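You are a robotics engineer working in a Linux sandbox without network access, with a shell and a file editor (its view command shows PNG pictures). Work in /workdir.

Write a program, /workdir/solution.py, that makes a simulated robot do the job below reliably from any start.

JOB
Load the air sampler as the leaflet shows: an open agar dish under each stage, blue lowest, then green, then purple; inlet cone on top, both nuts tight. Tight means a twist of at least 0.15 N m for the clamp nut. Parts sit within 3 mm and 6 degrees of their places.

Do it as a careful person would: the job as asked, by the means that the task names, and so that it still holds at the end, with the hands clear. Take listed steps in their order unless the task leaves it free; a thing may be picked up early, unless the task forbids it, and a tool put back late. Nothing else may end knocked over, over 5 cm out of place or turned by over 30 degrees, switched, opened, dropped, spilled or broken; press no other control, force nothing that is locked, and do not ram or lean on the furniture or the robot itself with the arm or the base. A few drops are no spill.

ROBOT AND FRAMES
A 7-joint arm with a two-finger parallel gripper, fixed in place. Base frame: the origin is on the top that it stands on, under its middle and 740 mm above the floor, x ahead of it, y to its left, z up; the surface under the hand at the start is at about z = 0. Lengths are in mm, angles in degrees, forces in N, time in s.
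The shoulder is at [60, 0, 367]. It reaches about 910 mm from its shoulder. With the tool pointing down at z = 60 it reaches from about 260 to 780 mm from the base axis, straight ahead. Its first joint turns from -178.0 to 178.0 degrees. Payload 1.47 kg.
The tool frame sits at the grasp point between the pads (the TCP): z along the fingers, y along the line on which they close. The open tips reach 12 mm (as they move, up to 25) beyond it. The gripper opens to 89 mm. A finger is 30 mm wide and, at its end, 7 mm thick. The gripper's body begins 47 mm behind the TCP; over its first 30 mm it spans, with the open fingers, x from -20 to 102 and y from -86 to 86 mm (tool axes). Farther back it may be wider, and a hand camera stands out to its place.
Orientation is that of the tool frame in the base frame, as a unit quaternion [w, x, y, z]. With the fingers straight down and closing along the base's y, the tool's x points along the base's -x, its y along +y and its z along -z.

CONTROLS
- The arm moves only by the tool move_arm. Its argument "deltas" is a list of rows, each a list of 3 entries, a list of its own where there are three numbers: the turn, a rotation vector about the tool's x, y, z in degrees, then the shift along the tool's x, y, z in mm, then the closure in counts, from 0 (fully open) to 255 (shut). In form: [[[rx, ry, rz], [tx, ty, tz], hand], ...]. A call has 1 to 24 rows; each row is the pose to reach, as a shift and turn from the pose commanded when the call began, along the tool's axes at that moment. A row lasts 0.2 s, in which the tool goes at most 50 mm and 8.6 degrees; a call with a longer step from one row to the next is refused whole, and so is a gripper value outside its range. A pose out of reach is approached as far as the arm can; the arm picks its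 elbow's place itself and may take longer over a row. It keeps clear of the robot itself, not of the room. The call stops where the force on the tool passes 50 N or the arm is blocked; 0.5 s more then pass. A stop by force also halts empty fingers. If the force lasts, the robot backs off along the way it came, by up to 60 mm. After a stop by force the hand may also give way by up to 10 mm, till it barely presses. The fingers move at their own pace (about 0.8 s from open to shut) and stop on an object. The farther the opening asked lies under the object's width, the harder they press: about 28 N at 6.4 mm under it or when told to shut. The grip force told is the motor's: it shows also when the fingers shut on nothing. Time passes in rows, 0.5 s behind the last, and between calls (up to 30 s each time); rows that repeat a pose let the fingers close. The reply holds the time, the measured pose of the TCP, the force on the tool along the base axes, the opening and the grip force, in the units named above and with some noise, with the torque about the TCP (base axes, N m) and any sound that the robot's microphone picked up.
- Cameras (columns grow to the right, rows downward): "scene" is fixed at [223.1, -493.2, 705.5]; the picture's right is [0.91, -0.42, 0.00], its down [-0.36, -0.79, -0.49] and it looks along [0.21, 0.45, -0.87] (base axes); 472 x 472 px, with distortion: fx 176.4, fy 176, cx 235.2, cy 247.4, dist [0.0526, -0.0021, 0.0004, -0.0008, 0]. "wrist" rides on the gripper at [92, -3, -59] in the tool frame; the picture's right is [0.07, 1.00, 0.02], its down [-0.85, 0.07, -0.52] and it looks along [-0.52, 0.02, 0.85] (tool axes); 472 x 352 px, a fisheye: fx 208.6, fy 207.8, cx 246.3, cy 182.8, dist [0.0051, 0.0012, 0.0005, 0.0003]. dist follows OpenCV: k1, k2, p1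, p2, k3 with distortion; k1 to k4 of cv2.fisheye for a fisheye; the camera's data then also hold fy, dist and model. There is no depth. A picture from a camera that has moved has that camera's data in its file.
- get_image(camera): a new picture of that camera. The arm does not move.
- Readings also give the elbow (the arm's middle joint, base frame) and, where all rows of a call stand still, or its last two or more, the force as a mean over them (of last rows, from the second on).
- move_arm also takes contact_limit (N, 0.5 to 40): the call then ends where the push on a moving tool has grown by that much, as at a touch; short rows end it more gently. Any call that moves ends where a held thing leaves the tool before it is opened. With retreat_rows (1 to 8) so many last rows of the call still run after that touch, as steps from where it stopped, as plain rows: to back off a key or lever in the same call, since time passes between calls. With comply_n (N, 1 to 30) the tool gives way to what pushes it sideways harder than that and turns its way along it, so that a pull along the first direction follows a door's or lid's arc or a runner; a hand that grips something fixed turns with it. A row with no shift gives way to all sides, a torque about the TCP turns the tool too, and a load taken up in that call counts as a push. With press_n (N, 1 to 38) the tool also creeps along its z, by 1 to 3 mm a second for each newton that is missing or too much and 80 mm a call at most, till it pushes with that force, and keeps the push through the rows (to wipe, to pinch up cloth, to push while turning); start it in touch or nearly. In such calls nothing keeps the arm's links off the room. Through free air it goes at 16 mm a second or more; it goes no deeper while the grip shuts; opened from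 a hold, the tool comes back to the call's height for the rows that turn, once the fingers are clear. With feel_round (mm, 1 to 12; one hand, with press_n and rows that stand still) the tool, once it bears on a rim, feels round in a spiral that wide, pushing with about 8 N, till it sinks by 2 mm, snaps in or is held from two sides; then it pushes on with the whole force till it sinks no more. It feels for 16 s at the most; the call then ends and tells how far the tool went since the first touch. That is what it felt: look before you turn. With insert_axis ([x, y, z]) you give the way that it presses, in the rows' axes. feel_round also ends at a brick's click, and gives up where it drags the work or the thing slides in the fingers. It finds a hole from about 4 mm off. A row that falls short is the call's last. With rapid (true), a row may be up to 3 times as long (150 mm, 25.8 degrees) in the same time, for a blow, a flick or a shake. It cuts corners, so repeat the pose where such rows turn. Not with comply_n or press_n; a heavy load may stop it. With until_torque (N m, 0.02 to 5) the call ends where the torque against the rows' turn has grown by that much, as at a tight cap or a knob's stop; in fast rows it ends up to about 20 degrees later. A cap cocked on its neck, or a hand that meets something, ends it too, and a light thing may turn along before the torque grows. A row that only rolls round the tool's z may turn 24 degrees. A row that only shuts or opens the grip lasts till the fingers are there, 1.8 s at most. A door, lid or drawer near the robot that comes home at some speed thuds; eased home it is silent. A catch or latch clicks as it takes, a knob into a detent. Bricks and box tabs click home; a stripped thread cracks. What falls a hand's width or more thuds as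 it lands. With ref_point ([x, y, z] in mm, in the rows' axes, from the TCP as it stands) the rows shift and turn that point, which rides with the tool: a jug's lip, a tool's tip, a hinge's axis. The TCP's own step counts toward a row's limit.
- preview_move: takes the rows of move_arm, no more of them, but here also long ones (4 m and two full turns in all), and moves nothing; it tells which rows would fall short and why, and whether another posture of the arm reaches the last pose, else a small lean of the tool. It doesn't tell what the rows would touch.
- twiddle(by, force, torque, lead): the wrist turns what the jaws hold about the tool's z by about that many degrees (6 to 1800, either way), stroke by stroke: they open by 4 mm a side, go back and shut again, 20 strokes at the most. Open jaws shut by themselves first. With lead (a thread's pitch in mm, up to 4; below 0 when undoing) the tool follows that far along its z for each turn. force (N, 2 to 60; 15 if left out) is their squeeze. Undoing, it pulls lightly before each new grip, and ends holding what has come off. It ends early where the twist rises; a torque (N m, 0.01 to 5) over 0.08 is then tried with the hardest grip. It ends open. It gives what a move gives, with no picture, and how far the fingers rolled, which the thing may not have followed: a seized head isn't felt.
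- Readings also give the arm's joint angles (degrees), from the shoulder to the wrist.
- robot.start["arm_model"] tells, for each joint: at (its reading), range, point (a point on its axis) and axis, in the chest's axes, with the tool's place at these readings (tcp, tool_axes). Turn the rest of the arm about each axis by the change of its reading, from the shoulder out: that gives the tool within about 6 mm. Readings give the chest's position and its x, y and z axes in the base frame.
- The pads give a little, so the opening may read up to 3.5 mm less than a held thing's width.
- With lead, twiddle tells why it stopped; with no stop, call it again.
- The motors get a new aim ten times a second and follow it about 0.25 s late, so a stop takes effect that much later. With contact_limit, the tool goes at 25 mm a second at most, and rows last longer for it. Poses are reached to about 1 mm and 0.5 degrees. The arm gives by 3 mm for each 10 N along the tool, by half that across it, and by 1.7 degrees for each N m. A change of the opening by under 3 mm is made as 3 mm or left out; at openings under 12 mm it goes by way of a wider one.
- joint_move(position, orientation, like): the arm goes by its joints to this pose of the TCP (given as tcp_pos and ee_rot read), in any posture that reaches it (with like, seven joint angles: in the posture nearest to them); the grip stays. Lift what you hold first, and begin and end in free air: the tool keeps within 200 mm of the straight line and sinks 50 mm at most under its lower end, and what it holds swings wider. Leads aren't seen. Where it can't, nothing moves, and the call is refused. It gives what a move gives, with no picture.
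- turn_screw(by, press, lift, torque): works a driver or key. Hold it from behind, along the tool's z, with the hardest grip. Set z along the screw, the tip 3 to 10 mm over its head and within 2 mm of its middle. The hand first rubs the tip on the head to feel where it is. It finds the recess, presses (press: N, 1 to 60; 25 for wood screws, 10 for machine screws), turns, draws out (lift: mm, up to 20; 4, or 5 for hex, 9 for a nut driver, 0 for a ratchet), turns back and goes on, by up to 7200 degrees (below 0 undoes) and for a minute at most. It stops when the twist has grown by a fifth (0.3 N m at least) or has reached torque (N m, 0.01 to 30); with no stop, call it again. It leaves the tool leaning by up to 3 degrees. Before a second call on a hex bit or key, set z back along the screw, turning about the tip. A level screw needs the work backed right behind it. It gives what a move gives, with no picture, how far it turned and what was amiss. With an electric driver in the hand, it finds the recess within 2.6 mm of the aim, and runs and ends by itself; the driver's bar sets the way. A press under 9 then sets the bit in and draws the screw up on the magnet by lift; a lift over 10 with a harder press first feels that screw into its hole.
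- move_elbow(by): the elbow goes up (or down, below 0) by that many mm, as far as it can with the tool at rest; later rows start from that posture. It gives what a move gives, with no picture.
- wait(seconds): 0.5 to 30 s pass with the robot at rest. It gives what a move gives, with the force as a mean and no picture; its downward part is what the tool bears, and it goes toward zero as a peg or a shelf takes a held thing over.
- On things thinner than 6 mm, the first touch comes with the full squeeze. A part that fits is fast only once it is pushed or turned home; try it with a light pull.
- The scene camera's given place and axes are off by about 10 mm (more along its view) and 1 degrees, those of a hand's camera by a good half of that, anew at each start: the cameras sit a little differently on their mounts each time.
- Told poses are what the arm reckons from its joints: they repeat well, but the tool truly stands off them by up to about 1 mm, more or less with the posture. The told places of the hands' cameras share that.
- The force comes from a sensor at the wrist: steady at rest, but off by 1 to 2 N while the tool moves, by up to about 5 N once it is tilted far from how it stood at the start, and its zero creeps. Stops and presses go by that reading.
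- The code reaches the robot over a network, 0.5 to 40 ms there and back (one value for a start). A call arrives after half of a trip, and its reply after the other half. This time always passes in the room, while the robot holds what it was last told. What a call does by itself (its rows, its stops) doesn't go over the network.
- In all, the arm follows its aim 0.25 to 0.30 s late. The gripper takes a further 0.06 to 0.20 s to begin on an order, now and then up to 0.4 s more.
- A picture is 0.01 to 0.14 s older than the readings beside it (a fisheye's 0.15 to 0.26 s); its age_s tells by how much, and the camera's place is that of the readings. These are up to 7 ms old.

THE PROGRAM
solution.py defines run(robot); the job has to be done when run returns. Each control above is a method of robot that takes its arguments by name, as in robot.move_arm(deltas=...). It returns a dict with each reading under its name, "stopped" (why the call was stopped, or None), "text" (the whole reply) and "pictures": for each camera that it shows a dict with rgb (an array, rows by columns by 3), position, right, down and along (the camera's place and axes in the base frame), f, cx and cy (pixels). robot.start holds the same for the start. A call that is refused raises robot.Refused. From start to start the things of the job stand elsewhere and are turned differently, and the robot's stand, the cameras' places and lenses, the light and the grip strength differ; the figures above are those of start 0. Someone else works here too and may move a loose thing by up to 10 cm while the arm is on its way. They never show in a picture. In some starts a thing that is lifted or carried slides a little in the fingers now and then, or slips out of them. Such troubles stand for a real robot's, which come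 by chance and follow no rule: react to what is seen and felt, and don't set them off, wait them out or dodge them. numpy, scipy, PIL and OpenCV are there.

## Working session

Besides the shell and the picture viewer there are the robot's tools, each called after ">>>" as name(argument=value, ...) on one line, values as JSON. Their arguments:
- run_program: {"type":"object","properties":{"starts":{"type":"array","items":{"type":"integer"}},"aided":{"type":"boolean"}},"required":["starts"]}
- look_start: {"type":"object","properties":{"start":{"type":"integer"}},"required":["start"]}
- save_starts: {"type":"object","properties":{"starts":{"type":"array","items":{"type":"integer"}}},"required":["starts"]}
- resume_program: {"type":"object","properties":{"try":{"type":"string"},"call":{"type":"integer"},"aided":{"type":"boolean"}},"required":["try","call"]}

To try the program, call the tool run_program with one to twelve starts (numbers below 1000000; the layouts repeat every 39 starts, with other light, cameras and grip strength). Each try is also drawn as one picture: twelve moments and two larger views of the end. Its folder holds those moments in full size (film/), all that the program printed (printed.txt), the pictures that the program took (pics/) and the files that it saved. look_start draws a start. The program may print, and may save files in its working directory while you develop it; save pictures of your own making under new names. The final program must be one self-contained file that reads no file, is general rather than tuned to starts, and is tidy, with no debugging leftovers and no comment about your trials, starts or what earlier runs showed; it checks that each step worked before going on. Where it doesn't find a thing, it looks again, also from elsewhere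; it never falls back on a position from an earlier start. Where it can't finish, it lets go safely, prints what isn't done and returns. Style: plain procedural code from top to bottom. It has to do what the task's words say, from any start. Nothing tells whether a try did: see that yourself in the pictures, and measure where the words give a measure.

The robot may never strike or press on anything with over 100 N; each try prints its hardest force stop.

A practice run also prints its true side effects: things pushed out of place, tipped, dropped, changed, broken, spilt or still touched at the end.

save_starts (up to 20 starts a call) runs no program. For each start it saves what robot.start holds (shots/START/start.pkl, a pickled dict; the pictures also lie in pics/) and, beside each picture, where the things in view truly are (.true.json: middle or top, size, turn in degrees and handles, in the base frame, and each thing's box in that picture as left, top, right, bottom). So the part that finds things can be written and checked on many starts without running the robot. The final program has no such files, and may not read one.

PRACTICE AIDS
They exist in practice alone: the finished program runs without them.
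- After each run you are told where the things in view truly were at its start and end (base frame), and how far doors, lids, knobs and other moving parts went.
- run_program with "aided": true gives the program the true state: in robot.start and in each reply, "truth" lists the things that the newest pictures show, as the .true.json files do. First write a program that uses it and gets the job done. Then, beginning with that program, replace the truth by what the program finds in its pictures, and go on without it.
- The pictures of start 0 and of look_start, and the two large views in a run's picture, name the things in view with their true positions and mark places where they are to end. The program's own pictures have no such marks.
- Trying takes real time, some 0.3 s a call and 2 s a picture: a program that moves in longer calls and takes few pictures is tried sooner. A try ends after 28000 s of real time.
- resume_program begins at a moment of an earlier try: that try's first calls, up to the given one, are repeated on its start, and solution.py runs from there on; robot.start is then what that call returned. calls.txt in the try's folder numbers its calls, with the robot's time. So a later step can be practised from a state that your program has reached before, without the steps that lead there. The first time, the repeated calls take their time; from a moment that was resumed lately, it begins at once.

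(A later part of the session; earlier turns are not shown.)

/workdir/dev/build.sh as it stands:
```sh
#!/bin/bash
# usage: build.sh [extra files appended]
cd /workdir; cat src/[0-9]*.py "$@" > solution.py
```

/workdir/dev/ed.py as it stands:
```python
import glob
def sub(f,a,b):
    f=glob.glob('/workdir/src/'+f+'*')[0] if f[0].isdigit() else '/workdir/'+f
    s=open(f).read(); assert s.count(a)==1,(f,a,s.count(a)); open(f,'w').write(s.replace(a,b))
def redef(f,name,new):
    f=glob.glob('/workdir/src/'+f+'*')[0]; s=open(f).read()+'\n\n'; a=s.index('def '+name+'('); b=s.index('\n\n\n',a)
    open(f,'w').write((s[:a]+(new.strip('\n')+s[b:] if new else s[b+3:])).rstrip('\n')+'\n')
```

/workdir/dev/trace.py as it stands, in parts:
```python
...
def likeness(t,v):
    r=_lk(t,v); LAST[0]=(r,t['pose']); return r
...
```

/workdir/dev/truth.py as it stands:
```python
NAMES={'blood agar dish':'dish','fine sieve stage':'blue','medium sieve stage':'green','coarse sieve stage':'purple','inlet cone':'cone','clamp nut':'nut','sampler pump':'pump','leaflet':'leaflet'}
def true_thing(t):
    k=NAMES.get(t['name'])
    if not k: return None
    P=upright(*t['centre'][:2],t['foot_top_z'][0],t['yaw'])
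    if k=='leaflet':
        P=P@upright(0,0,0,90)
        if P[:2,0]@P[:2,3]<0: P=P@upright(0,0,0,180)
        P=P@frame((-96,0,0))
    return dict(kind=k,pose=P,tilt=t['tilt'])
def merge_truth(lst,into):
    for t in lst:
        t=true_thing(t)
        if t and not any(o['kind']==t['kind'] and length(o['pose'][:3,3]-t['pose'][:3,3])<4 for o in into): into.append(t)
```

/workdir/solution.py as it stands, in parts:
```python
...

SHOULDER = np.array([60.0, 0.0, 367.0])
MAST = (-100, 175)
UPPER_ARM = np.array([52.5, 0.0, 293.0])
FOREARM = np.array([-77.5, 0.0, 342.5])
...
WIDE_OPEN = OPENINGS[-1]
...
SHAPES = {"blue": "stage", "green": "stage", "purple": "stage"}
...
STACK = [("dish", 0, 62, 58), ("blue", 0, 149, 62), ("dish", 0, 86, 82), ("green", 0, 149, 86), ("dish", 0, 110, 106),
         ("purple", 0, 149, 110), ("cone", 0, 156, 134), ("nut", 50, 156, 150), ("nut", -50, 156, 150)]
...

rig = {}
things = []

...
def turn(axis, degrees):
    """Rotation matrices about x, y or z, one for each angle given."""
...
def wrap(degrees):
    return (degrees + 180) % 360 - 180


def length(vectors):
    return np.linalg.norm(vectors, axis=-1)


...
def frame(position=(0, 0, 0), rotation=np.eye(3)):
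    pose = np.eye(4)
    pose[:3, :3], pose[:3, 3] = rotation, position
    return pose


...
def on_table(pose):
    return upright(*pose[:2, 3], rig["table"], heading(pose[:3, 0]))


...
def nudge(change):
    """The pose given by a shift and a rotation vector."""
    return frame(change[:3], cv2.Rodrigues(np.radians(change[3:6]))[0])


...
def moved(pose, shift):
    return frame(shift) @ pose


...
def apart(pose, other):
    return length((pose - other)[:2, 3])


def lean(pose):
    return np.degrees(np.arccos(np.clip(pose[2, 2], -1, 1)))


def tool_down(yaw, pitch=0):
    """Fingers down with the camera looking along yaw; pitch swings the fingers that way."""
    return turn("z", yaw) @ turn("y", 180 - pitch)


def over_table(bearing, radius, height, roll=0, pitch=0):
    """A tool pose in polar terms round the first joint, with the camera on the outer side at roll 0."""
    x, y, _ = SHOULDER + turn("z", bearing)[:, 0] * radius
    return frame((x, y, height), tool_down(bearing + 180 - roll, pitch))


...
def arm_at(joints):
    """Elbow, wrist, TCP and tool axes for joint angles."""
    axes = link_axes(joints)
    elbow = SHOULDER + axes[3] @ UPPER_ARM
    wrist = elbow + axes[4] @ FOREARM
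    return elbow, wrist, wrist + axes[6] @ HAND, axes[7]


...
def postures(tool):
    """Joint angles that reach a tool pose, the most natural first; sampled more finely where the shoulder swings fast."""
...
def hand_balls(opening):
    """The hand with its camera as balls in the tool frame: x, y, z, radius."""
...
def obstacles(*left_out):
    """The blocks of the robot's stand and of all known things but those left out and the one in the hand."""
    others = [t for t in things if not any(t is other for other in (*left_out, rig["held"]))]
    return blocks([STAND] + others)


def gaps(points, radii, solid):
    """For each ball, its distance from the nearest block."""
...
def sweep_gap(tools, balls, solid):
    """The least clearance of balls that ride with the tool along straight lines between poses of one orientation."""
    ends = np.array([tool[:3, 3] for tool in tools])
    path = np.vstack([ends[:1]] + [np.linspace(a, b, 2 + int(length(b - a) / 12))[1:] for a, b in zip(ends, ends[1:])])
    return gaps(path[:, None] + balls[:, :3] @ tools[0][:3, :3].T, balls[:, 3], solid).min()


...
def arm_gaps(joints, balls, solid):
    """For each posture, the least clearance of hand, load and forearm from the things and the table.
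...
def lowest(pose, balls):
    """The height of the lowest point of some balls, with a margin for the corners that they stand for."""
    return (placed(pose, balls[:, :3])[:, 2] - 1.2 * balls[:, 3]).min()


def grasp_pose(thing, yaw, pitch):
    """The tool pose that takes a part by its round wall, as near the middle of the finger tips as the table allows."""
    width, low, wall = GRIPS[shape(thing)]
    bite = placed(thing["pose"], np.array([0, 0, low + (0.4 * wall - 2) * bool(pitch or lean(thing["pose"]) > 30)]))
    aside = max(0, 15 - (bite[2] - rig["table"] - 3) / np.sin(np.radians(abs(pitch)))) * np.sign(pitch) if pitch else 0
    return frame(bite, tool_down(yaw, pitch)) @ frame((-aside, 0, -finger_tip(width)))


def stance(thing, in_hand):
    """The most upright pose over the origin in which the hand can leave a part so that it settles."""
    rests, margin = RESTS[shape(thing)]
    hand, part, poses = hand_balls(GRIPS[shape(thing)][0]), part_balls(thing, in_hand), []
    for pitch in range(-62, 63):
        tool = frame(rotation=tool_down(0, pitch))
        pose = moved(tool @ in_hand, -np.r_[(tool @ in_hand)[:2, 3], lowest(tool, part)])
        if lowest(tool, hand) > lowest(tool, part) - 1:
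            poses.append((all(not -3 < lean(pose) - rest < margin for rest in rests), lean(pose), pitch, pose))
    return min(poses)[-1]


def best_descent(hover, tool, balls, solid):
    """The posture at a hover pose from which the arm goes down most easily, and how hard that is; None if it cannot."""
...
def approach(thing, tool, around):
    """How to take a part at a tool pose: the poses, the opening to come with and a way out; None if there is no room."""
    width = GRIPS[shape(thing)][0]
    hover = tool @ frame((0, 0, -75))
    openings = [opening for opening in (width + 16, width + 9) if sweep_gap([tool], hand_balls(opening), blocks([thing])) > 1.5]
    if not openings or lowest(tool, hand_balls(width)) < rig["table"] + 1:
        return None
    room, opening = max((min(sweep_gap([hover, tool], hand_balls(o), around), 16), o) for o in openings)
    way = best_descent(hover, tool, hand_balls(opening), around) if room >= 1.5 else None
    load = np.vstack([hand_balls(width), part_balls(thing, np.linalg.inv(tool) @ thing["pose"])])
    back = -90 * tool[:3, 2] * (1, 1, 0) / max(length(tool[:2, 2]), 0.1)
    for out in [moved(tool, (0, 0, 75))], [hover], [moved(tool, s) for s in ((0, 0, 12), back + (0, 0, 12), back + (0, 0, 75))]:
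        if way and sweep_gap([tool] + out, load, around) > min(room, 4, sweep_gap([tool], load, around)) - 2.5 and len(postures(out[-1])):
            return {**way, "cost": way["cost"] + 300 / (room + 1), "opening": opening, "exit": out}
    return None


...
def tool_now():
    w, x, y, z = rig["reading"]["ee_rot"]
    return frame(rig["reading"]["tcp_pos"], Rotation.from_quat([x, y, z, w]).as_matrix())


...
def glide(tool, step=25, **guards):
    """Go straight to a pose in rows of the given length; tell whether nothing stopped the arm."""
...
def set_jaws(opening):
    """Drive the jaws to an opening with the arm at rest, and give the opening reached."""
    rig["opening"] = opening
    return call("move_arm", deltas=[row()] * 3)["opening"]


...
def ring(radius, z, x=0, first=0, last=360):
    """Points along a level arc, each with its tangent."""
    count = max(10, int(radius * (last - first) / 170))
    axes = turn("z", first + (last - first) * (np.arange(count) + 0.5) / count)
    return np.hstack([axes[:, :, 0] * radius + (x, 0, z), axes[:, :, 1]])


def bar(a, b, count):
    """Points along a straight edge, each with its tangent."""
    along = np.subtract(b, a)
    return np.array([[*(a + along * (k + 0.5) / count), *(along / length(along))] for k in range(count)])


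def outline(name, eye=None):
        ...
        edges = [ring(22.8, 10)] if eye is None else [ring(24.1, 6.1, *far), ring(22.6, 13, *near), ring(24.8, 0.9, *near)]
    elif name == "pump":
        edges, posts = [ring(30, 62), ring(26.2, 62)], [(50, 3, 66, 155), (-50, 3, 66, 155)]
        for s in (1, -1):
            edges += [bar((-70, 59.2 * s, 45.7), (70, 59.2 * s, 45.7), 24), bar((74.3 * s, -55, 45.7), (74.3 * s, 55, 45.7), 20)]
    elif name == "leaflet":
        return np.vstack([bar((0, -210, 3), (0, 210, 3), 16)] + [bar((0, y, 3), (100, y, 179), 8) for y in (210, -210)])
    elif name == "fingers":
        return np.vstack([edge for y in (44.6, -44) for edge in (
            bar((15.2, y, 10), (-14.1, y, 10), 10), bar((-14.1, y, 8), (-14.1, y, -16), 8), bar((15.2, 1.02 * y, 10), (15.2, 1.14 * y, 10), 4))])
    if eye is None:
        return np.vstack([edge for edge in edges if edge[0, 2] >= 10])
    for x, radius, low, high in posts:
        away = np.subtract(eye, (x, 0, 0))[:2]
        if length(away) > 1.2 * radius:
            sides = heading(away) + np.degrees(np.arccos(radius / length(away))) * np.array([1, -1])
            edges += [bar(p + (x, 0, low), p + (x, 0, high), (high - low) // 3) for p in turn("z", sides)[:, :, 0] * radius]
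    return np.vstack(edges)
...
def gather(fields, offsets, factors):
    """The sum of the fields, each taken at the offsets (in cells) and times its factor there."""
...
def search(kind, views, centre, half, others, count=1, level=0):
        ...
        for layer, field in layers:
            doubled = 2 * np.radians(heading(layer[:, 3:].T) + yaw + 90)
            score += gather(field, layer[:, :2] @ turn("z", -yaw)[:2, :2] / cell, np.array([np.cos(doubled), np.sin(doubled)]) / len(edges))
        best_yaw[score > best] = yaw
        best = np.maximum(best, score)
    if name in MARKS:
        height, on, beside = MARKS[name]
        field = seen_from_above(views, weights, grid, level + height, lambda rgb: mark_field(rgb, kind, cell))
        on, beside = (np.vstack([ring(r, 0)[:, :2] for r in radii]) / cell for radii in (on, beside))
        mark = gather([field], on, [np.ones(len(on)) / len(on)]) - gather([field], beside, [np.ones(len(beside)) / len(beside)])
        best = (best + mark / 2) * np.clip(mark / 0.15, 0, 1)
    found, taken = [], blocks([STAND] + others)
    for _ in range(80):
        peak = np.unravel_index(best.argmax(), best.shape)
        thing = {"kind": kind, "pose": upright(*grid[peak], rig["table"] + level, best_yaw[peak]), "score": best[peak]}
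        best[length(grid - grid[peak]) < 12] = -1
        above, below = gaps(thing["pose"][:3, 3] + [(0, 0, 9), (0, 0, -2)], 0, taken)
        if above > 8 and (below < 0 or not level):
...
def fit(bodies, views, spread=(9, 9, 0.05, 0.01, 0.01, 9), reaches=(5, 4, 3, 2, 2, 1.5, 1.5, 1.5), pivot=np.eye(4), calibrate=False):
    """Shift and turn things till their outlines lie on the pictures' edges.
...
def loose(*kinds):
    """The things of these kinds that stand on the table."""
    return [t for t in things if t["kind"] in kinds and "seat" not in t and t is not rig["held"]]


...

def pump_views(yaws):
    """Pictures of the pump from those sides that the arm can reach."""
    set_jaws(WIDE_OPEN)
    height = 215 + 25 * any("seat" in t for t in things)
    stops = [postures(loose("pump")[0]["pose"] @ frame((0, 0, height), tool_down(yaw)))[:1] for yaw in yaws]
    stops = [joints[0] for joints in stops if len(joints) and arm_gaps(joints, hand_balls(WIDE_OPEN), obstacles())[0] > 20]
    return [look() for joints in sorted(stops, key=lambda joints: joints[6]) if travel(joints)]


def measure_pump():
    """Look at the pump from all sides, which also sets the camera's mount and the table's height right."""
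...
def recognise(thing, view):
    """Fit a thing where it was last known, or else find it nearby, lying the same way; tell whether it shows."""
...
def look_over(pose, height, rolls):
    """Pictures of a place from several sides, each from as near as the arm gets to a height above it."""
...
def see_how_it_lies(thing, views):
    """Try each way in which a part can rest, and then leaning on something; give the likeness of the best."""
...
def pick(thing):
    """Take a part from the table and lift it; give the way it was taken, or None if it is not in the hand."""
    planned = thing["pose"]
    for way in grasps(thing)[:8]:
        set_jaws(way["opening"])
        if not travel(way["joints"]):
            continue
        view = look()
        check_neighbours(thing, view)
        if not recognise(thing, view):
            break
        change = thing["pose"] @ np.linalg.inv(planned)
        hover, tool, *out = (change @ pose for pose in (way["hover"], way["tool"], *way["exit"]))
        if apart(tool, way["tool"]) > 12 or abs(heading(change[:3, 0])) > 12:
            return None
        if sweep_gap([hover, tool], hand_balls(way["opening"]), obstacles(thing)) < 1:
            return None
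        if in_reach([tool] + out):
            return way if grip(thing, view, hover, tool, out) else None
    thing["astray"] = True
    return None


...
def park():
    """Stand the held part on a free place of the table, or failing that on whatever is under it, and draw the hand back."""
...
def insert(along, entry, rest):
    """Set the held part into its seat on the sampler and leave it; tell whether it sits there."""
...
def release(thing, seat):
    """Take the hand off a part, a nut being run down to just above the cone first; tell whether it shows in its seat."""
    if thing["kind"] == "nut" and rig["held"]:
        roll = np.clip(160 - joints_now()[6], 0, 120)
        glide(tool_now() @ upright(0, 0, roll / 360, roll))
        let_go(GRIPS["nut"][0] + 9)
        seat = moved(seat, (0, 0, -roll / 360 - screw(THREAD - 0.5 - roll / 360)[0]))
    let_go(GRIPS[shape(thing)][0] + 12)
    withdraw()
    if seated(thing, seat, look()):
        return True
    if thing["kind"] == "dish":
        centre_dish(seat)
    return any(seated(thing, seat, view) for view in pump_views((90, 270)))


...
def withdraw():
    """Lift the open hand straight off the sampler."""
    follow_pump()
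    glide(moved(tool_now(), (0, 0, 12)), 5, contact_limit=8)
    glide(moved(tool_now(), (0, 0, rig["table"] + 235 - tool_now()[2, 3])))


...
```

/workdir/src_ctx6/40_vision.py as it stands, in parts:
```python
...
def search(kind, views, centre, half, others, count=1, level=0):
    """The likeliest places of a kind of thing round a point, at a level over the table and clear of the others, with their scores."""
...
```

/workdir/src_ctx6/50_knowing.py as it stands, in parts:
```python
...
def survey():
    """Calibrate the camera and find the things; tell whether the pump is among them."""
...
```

```bash
cd /workdir/dev && cat > falls.py <<'EOF'
import glob,re
from collections import Counter
N=0;seen=set();out=[]
for f in sorted(glob.glob('/workdir/runs/0*/trace.txt')):
    ls=open(f).read().split('\n')
    if not any('survey(' in l for l in ls): continue
    N+=1;k=None
    for i,l in enumerate(ls):
        if m:=re.search(r' load\((\w+)',l): k=m[1]
        if 'left the tool' in l:
            z=re.search(r'one \[(.*?)\]',l); z=float(z[1].split(',')[2]) if z else 0
            t=[re.search(r'\] (\d+)',x)[1] for x in ls[i:i+25] if 'TRUE TILT' in x]
            out.append(f"{f.split('/')[-2].replace('start','')}:{k[:4]}@{z:.0f}{'J' if 'joint_move' in l else ''}{'/'+t[0] if t else ''}")
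print(N,len(out),*out)
EOF
python3 falls.py; head -30 topple.py
```

```text
102 30 014_4:dish@103 015_10:dish@99 015_10:cone@118 015_12:dish@99 015_12:purp@97 015_6:purp@89 017_18:gree@95 017_23:gree@261J/178 017_6:dish@78 018_32:dish@103 023_26:nut@16J 023_26:nut@25J 025_34:dish@160 025_34:dish@90 025_35:dish@88 025_35:cone@122 025_4:purp@47 025_4:purp@101 025_5:gree@128J 025_5:purp@117J 037_47:cone@112 038_23:blue@201J 038_91:blue@84 039_90:nut@106/90 043_109:cone@212J 043_110:gree@92 043_111:dish@98 043_111:blue@184J/180 043_111:blue@96/180 043_113:gree@150J

def topple(thing,tilt):
    """dev: lay a part down at about this tilt"""
    g0,s0=grasps,stance
    def gr(t):
        ws=(approach(t,grasp_pose(t,heading(t['pose'][:3,0])+a,-60),obstacles(t)) for a in (range(0,360,10) if shape(t)!='stage' else (0,180,10,190,-10,170)))
        ws=[w for w in ws if w and abs(w['tool'][:3,1]@t['pose'][:3,2])<.1]
        return sorted(ws,key=lambda w:w['cost']+20*abs(lean(st(t,np.linalg.inv(w['tool'])@t['pose']))-tilt))
    def st(t,h):
        hand,part,P=hand_balls(GRIPS[shape(t)][0]),part_balls(t,h),[]
        for p in range(-62,63):
            T=frame(rotation=tool_down(0,p))
            if lowest(T,hand)>lowest(T,part)-1: P.append(moved(T@h,-np.r_[(T@h)[:2,3],lowest(T,part)]))
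        return min(P,key=lambda p:abs(lean(p)-tilt))
    globals().update(grasps=gr,stance=st)
    try:
        if pick(thing) or pick(thing): see_in_hand(look()); rig['held'] and park(); return True
    finally: globals().update(grasps=g0,stance=s0)
def begin(robot):
    things.clear(); rig.update(robot=Spy(robot), reading=robot.start, opening=WIDE_OPEN, held=None, table=-5.0, mount=np.eye(4), tours=0)
def dump(): pickle.dump(LOG,open('log.pkl','wb')); open('trace.txt','w').write('\n'.join(OUT)+'\n')
def tilts(): return [(t['name'][:6],t['centre'],t['tilt'],t['yaw']) for t in LOG[-1]['truth'] if t['tilt']>5 and t['name']!='leaflet'] if LOG[-1]['truth'] else 'no truth'
```

View /workdir/runs/043_start111/film.png

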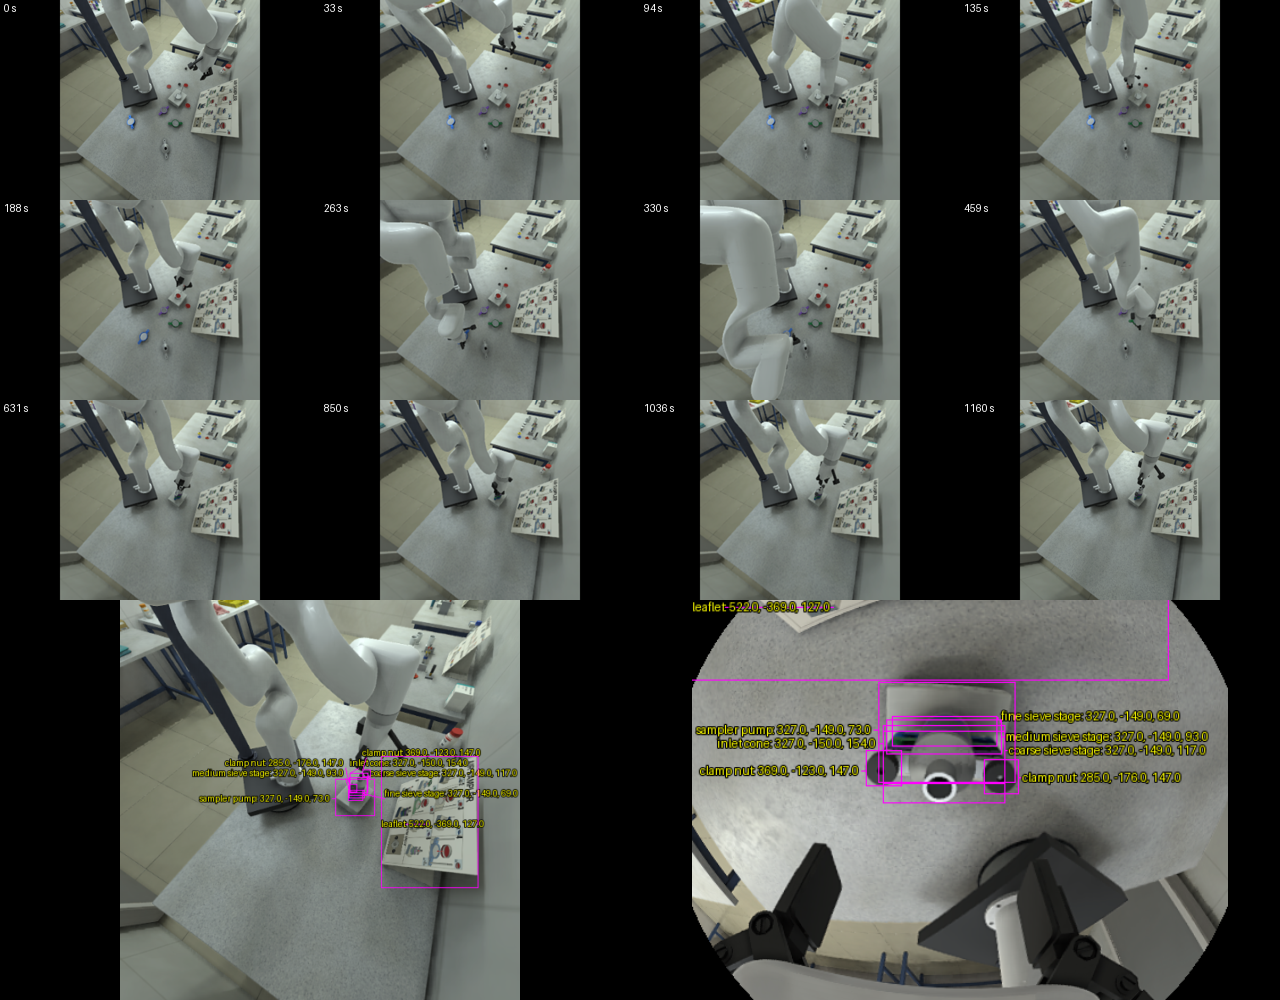

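```bash
cd /workdir/dev && cat > /tmp/ed3.py <<'EOF'
import sys; sys.path.insert(0,'/workdir/dev')
from ed import *
sub('00','''rig = {}
things = []''','''# What is known at present: of the robot (readings, calibration, the part in the hand), and of each thing found.
rig = {}
things = []''')
sub('00','''SHOULDER = np.array([60.0''','''# The arm: its shoulder, the mast beside it, its links, and the joint ranges that are used.
SHOULDER = np.array([60.0''')
sub('10','''        if lowest(tool, hand) > lowest(tool, part) - 1:
            poses.append((all(not -3 < lean(pose) - rest < margin for rest in rests), lean(pose), pitch, pose))
''','''        fingers_first = max(lowest(tool, part) - lowest(tool, hand) - 1, 0)
        unsteady = all(not -3 < lean(pose) - rest < margin for rest in rests)
        poses.append((fingers_first, unsteady, lean(pose), pitch, pose))
''')
sub('60','''    withdraw()
    return twist >= 0.17''','''    withdraw()
    if not twist:
        measure_pump()
    return twist >= 0.17''')
EOF
python3 /tmp/ed3.py; ./build.sh; cd ..; python3 -m pyflakes solution.py 2>&1 | head; awk 'length>125{print FNR": "$0}' solution.py | wc -l; awk 'length>130{print FNR": "$0}' solution.py; python3 - <<'EOF'
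import re,ast
src=open('/workdir/solution.py').read(); t=ast.parse(src)
names=[n.name for n in t.body if isinstance(n,ast.FunctionDef)]+[x.id for n in t.body if isinstance(n,ast.Assign) for x in n.targets if isinstance(x,ast.Name)]
used=[n.id for n in ast.walk(t) if isinstance(n,ast.Name) and isinstance(n.ctx,ast.Load)]
print('unused',[n for n in names if n not in used])
for f in t.body:
    if isinstance(f,ast.FunctionDef):
        st={n.id for n in ast.walk(f) if isinstance(n,ast.Name) and isinstance(n.ctx,ast.Store)}|{a.arg for a in f.args.args}; ld={n.id for n in ast.walk(f) if isinstance(n,ast.Name) and isinstance(n.ctx,ast.Load)}
        if st-ld-{'_'}: print(f.name,st-ld)
from solution import *
print([(s,b) for s in range(40) for b,r,p in [(b, 340, 0) for b in range(-120, 81, 40)] + [(b, 400, -25) for b in range(80, -61, -35)] if not len(postures(over_table(b+s,r+s,330-s,0,p)))])
print([b for b in range(-150,151,5) if not len(postures(over_table(b,340,380)))])
EOF
```

```text
python3.13: No module named pyflakes
33
194:                 shoulder = np.arctan2(s * m[:, 1, 2], s * m[:, 0, 2]), s * np.arccos(m[:, 2, 2]), np.arctan2(s * m[:, 2, 1], -s * m[:, 2, 0])
250:     local = np.abs(np.einsum("...i,nij->...nj", points, poses[:, :3, :3]) - np.einsum("ni,nij->nj", poses[:, :3, 3], poses[:, :3, :3]))
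379:         if way and sweep_gap([tool] + out, load, around) > min(room, 4, sweep_gap([tool], load, around)) - 2.5 and len(postures(out[-1])):
463:         tools = [frame(*arm_at(between)[2:]) for between in np.linspace(before, like, 2 + int(np.abs(like - before).max() / 20))[1:]]
570:             edges += [ring(3.3, high if eye is None or eye[2] > low else low, 50 * s)] + [ring(9.75, z, 50 * s, -10 - 90 * s, 190 - 90 * s) for z in (low, high)]
580:         edges, posts = [ring(13.5, 16.7), ring(2.8, 16.7), ring(13.4, 5), ring(7.7, 0), ring(2.8, 0)], [(0, 13.5, 5, 17), (0, 7.8, -1, 5)]
591:             bar((15.2, y, 10), (-14.1, y, 10), 10), bar((-14.1, y, 8), (-14.1, y, -16), 8), bar((15.2, 1.02 * y, 10), (15.2, 1.14 * y, 10), 4))])
673:     """The likeliest places of a kind of thing round a point, at a level over the table and clear of the others, with their scores."""
690:             score += gather(field, layer[:, :2] @ turn("z", -yaw)[:2, :2] / cell, np.array([np.cos(doubled), np.sin(doubled)]) / len(edges))
729:     rivals = (length(between) < 3) & (np.abs(across @ across.T) > 0.9) & (np.abs((between * across).sum(2)) < np.abs(misses)[:, None] - 0.4 * reach)
766: def fit(bodies, views, spread=(9, 9, 0.05, 0.01, 0.01, 9), reaches=(5, 4, 3, 2, 2, 1.5, 1.5, 1.5), pivot=np.eye(4), calibrate=False):
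926:         stop = next((joints for joints in stops if len(joints) and arm_gaps(joints, hand_balls(WIDE_OPEN), obstacles())[0] > 20), [])
957:                 if recognise(thing, view) and see_how_it_lies(thing, look_over(thing["pose"], 80 + level, (-110, 0, 110)) or [view]) > 0.35:
1033:         thing["pose"] = pads @ nudge((change + jolt) * (1, 0, 1, 0, 1, 1) if k % 2 else jolt * (1.5, 0, 1.5, 0, 0, 1)) @ np.linalg.inv(pivot)
1080:     merit = np.minimum(gaps(points + (0, 0, 8), 0, obstacles()), 115) + np.minimum(inside - 30, 0) - length(points - tool_now()[:3, 3]) / 25
1240:     """Put the open fingers round a part in its seat, as near this angle to the rods as the arm can; tell whether they got there."""
1244:         tools = [grasp_pose({"kind": kind, "pose": pump @ seat}, heading(pump[:3, 0]) + yaw + askew + side, 0) for side in (0, 180)]
1317:     nuts = sorted((t for t in things if t["kind"] == "nut" and "seat" in t), key=lambda nut: apart(nut["pose"], tool_now()) - 50 * nut["seat"][2, 3])
unused ['run']
[]
[]
```

```bash
cd /workdir/dev && cat > /tmp/ed4.py <<'EOF'
import sys; sys.path.insert(0,'/workdir/dev')
from ed import *
sub('10','''                shoulder = np.arctan2(s * m[:, 1, 2], s * m[:, 0, 2]), s * np.arccos(m[:, 2, 2]), np.arctan2(s * m[:, 2, 1], -s * m[:, 2, 0])
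                found.append(wrap(np.column_stack([*np.degrees(shoulder), q4, np.degrees(q5), q6, q7])))''',
'''                q1, q3 = np.arctan2(s * m[:, 1, 2], s * m[:, 0, 2]), np.arctan2(s * m[:, 2, 1], -s * m[:, 2, 0])
                q2 = s * np.arccos(m[:, 2, 2])
                found.append(wrap(np.column_stack([*np.degrees([q1, q2, q3]), q4, np.degrees(q5), q6, q7])))''')
sub('10','''    local = np.abs(np.einsum("...i,nij->...nj", points, poses[:, :3, :3]) - np.einsum("ni,nij->nj", poses[:, :3, 3], poses[:, :3, :3]))
    beyond = local - sizes[:, :3]''','''    axes, centres = poses[:, :3, :3], poses[:, :3, 3]
    local = np.einsum("...i,nij->...nj", points, axes) - np.einsum("ni,nij->nj", centres, axes)
    beyond = np.abs(local) - sizes[:, :3]''')
sub('10','''    way = best_descent(hover, tool, hand_balls(opening), around) if room >= 1.5 else None
''','''    way = best_descent(hover, tool, hand_balls(opening), around) if room >= 1.5 else None
    if not way:
        return None
''')
sub('10','''    for out in [moved(tool, (0, 0, 75))], [hover], [moved(tool, s) for s in ((0, 0, 12), back + (0, 0, 12), back + (0, 0, 75))]:
        if way and sweep_gap([tool] + out, load, around) > min(room, 4, sweep_gap([tool], load, around)) - 2.5 and len(postures(out[-1])):''',
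'''    back_then_up = [moved(tool, shift) for shift in ((0, 0, 12), back + (0, 0, 12), back + (0, 0, 75))]
    needed = min(room, 4, sweep_gap([tool], load, around)) - 2.5
    for out in [moved(tool, (0, 0, 75))], [hover], back_then_up:
        if sweep_gap([tool] + out, load, around) > needed and len(postures(out[-1])):''')
sub('20','''        tools = [frame(*arm_at(between)[2:]) for between in np.linspace(before, like, 2 + int(np.abs(like - before).max() / 20))[1:]]''',
'''        steps = np.linspace(before, like, 2 + int(np.abs(like - before).max() / 20))
        tools = [frame(*arm_at(step)[2:]) for step in steps[1:]]''')
sub('40','''            edges += [ring(3.3, high if eye is None or eye[2] > low else low, 50 * s)] + [ring(9.75, z, 50 * s, -10 - 90 * s, 190 - 90 * s) for z in (low, high)]''',
'''            edges += [ring(3.3, high if eye is None or eye[2] > low else low, 50 * s)]
            edges += [ring(9.75, z, 50 * s, -10 - 90 * s, 190 - 90 * s) for z in (low, high)]''')
sub('40','''        edges, posts = [ring(13.5, 16.7), ring(2.8, 16.7), ring(13.4, 5), ring(7.7, 0), ring(2.8, 0)], [(0, 13.5, 5, 17), (0, 7.8, -1, 5)]''',
'''        edges = [ring(13.5, 16.7), ring(2.8, 16.7), ring(13.4, 5), ring(7.7, 0), ring(2.8, 0)]
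        posts = [(0, 13.5, 5, 17), (0, 7.8, -1, 5)]''')
sub('40','''        return np.vstack([edge for y in (44.6, -44) for edge in (
            bar((15.2, y, 10), (-14.1, y, 10), 10), bar((-14.1, y, 8), (-14.1, y, -16), 8), bar((15.2, 1.02 * y, 10), (15.2, 1.14 * y, 10), 4))])''',
'''        for y in (44.6, -44):
            edges += [bar((15.2, y, 10), (-14.1, y, 10), 10), bar((-14.1, y, 8), (-14.1, y, -16), 8),
                      bar((15.2, 1.02 * y, 10), (15.2, 1.14 * y, 10), 4)]
        return np.vstack(edges)''')
sub('40','''    """The likeliest places of a kind of thing round a point, at a level over the table and clear of the others, with their scores."""''',
'''    """The likeliest places of a kind of thing, with scores: round a point, at a level over the table, clear of others."""''')
sub('40','''            score += gather(field, layer[:, :2] @ turn("z", -yaw)[:2, :2] / cell, np.array([np.cos(doubled), np.sin(doubled)]) / len(edges))''',
'''            offsets = layer[:, :2] @ turn("z", -yaw)[:2, :2] / cell
            score += gather(field, offsets, np.array([np.cos(doubled), np.sin(doubled)]) / len(edges))''')
sub('40','''    rivals = (length(between) < 3) & (np.abs(across @ across.T) > 0.9) & (np.abs((between * across).sum(2)) < np.abs(misses)[:, None] - 0.4 * reach)''',
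'''    nearer = np.abs((between * across).sum(2)) < np.abs(misses)[:, None] - 0.4 * reach
    rivals = nearer & (length(between) < 3) & (np.abs(across @ across.T) > 0.9)''')
sub('40','''reaches=(5, 4, 3, 2, 2, 1.5, 1.5, 1.5), pivot=np.eye(4), calibrate=False):''','''reaches=(5, 4, 3, 2, 2, 1.5, 1.5, 1.5),
        pivot=np.eye(4), calibrate=False):''')
sub('50','''        stop = next((joints for joints in stops if len(joints) and arm_gaps(joints, hand_balls(WIDE_OPEN), obstacles())[0] > 20), [])
''','''        stop = next(filter(roomy, stops), [])
''')
sub('50','''    stops = [joints[0] for joints in stops if len(joints) and arm_gaps(joints, hand_balls(WIDE_OPEN), obstacles())[0] > 20]
''','''    stops = [joints[0] for joints in stops if roomy(joints)]
''')
sub('50','''def pump_views(yaws):''','''def roomy(found):
    """Whether the first of some postures, if there is any, keeps the open hand and the arm well clear of everything."""
    return len(found) > 0 and arm_gaps(found[:1], hand_balls(WIDE_OPEN), obstacles())[0] > 20


def pump_views(yaws):''')
sub('50','''tool_down(yaw)))[:1] for yaw in yaws]
    stops = [joints[0] for joints in stops if roomy(joints)]''','''tool_down(yaw))) for yaw in yaws]
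    stops = [found[0] for found in stops if roomy(found)]''')
sub('50','''                if recognise(thing, view) and see_how_it_lies(thing, look_over(thing["pose"], 80 + level, (-110, 0, 110)) or [view]) > 0.35:
                    return''','''                if not recognise(thing, view):
                    continue
                if see_how_it_lies(thing, look_over(thing["pose"], 80 + level, (-110, 0, 110)) or [view]) > 0.35:
                    return''')
sub('60','''        thing["pose"] = pads @ nudge((change + jolt) * (1, 0, 1, 0, 1, 1) if k % 2 else jolt * (1.5, 0, 1.5, 0, 0, 1)) @ np.linalg.inv(pivot)''',
'''        guess = (change + jolt) * (1, 0, 1, 0, 1, 1) if k % 2 else jolt * (1.5, 0, 1.5, 0, 0, 1)
        thing["pose"] = pads @ nudge(guess) @ np.linalg.inv(pivot)''')
sub('60','''    merit = np.minimum(gaps(points + (0, 0, 8), 0, obstacles()), 115) + np.minimum(inside - 30, 0) - length(points - tool_now()[:3, 3]) / 25''',
'''    room = np.minimum(gaps(points + (0, 0, 8), 0, obstacles()), 115)
    merit = room + np.minimum(inside - 30, 0) - length(points - tool_now()[:3, 3]) / 25''')
sub('60','''    """Put the open fingers round a part in its seat, as near this angle to the rods as the arm can; tell whether they got there."""
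    pump = loose("pump")[0]["pose"]
''','''    """Put the open fingers round a part in its seat, at about this angle to the rods; tell whether they got there."""
    pump = loose("pump")[0]["pose"]
    part = {"kind": kind, "pose": pump @ seat}
''')
sub('60','''grasp_pose({"kind": kind, "pose": pump @ seat}, heading''','''grasp_pose(part, heading''')
sub('70','''    nuts = sorted((t for t in things if t["kind"] == "nut" and "seat" in t), key=lambda nut: apart(nut["pose"], tool_now()) - 50 * nut["seat"][2, 3])
''','''    nuts = [t for t in things if t["kind"] == "nut" and "seat" in t]
    nuts.sort(key=lambda nut: apart(nut["pose"], tool_now()) - 50 * nut["seat"][2, 3])
''')
redef('70','run','''
def stand_clear():
    """Set down whatever is still in the hand, and lift the hand away."""
    if rig["held"]:
        park()
    glide(moved(tool_now(), (0, 0, 40)), contact_limit=10)


def run(robot):
    things.clear()
    rig.update(robot=robot, reading=robot.start, opening=WIDE_OPEN, held=None, table=-5.0, mount=np.eye(4), tours=0)
    rig["to do"] = ["find the pump"] + [f"fit a {kind}" + " stage" * (kind in SHAPES) for kind, *_ in STACK]
    rig["to do"] += ["tighten both nuts", "see the cone and the nuts in place"]
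    for phase in (assemble, stand_clear):
        try:
            phase()
        except robot.Refused as refusal:
            print("The robot refused a move:", refusal)
    if rig["to do"]:
        print("Not done:", "; ".join(rig["to do"]))
''')
EOF
python3 /tmp/ed4.py; ./build.sh; cd ..; awk 'length>126{print FNR": "$0}' solution.py; dev/build.sh dev/truth.py dev/trace.py && python3 -c "import solution"
```

```text
187:         q4 = np.degrees(np.arccos((length(span) ** 2 - a * a - b * b) / (2 * a * b)) + np.arccos(UPPER_ARM @ FOREARM / (a * b)))
212:     """How far a posture is from one with the elbow up and off the mast, the wrist straight and all joints well within range."""
228:     side += [(-5, y + 7, tip - 45, 13), (5, y + 7, tip - 45, 13), (0, (y + 9 + ky) / 2, (tip - 45 + kz) / 2, 13), (0, ky, kz, 12)]
373:     openings = [opening for opening in (width + 16, width + 9) if sweep_gap([tool], hand_balls(opening), blocks([thing])) > 1.5]
595:             edges += [bar((-70, 59.2 * s, 45.7), (70, 59.2 * s, 45.7), 24), bar((74.3 * s, -55, 45.7), (74.3 * s, 55, 45.7), 20)]
695:     yaws = {"stage": range(0, 180, 6), "cone": range(0, 180, 6), "pump": range(0, 180, 3), "leaflet": np.arange(-100, 100, 1.5)}
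709:         mark = gather([field], on, [np.ones(len(on)) / len(on)]) - gather([field], beside, [np.ones(len(beside)) / len(beside)])
942:     spots = sorted(np.mgrid[270:700:30, height:300:40].reshape(2, -1).T, key=lambda spot: length(spot - (length(place), height)))
1015:         fit([thing], [first_view, view], (3, 3, 0.6, 0.01, 0.01, 3), (3, 2, 2, 1.5, 1.5), np.linalg.inv(seen) @ on_table(seen))
1021:             if abs(set_jaws(width - (6 if thing["kind"] == "dish" else 8)) - width + 1) < 3 and rig["reading"]["grasp_force"] > 8:
1226:     there = likeness(thing, view) > 0.38 and length((thing["pose"] - target)[:3, 3]) < 3 + 2 * held and lean(thing["pose"]) < 5
1269:         ways = [best_descent(moved(tool, (0, 0, rig["table"] + 232 - tool[2, 3])), tool, balls, obstacles()) for tool in tools]
```

```bash
cd /workdir/dev && cat > /tmp/ed5.py <<'EOF'
import sys; sys.path.insert(0,'/workdir/dev')
from ed import *
sub('10','''        q4 = np.degrees(np.arccos((length(span) ** 2 - a * a - b * b) / (2 * a * b)) + np.arccos(UPPER_ARM @ FOREARM / (a * b)))''',
'''        bend = np.arccos((length(span) ** 2 - a * a - b * b) / (2 * a * b))
        q4 = np.degrees(bend + np.arccos(UPPER_ARM @ FOREARM / (a * b)))''')
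sub('10','the wrist straight and all joints well within range.','the wrist straight and no joint near its end.')
sub('10','''(5, y + 7, tip - 45, 13), (0, (y + 9''','''(5, y + 7, tip - 45, 13)]
    side += [(0, (y + 9''')
sub('10','[opening for opening in (width + 16, width + 9) if sweep_gap([tool], hand_balls(opening),','[o for o in (width + 16, width + 9) if sweep_gap([tool], hand_balls(o),')
sub('40','''45.7), 24), bar((74.3''','''45.7), 24)]
            edges += [bar((74.3''')
sub('40','''"pump": range(0, 180, 3), "leaflet"''','''"pump": range(0, 180, 3),
            "leaflet"''')
sub('40','''        on, beside = (np.vstack([ring(r, 0)[:, :2] for r in radii]) / cell for radii in (on, beside))
        mark = gather([field], on, [np.ones(len(on)) / len(on)]) - gather([field], beside, [np.ones(len(beside)) / len(beside)])''',
'''        rings = (np.vstack([ring(r, 0)[:, :2] for r in radii]) / cell for radii in (on, beside))
        mean_on, mean_beside = (gather([field], spots, [np.ones(len(spots)) / len(spots)]) for spots in rings)
        mark = mean_on - mean_beside''')
sub('50','''    spots = sorted(np.mgrid[270:700:30, height:300:40].reshape(2, -1).T, key''','''    spots = np.mgrid[270:700:30, height:300:40].reshape(2, -1).T
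    spots = sorted(spots, key''')
sub('60','''        fit([thing], [first_view, view], (3, 3, 0.6, 0.01, 0.01, 3), (3, 2, 2, 1.5, 1.5), np.linalg.inv(seen) @ on_table(seen))''',
'''        pivot = np.linalg.inv(seen) @ on_table(seen)
        fit([thing], [first_view, view], (3, 3, 0.6, 0.01, 0.01, 3), (3, 2, 2, 1.5, 1.5), pivot)''')
sub('60','''            if abs(set_jaws(width - (6 if thing["kind"] == "dish" else 8)) - width + 1) < 3 and rig["reading"]["grasp_force"] > 8:''',
'''            reached = set_jaws(width - (6 if thing["kind"] == "dish" else 8))
            if width - 4 < reached < width + 2 and rig["reading"]["grasp_force"] > 8:''')
sub('60','''    there = likeness(thing, view) > 0.38 and length((thing["pose"] - target)[:3, 3]) < 3 + 2 * held and lean(thing["pose"]) < 5''',
'''    miss = length((thing["pose"] - target)[:3, 3])
    there = likeness(thing, view) > 0.38 and miss < 3 + 2 * held and lean(thing["pose"]) < 5''')
sub('60','''        ways = [best_descent(moved(tool, (0, 0, rig["table"] + 232 - tool[2, 3])), tool, balls, obstacles()) for tool in tools]''',
'''        lift = rig["table"] + 232 - tools[0][2, 3]
        ways = [best_descent(moved(tool, (0, 0, lift)), tool, balls, obstacles()) for tool in tools]''')
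EOF
python3 /tmp/ed5.py; ./build.sh; cd ..; awk 'length>126' solution.py; wc -l solution.py; dev/build.sh dev/truth.py dev/trace.py && python3 -c "import solution"
```

```text
1397 solution.py
```

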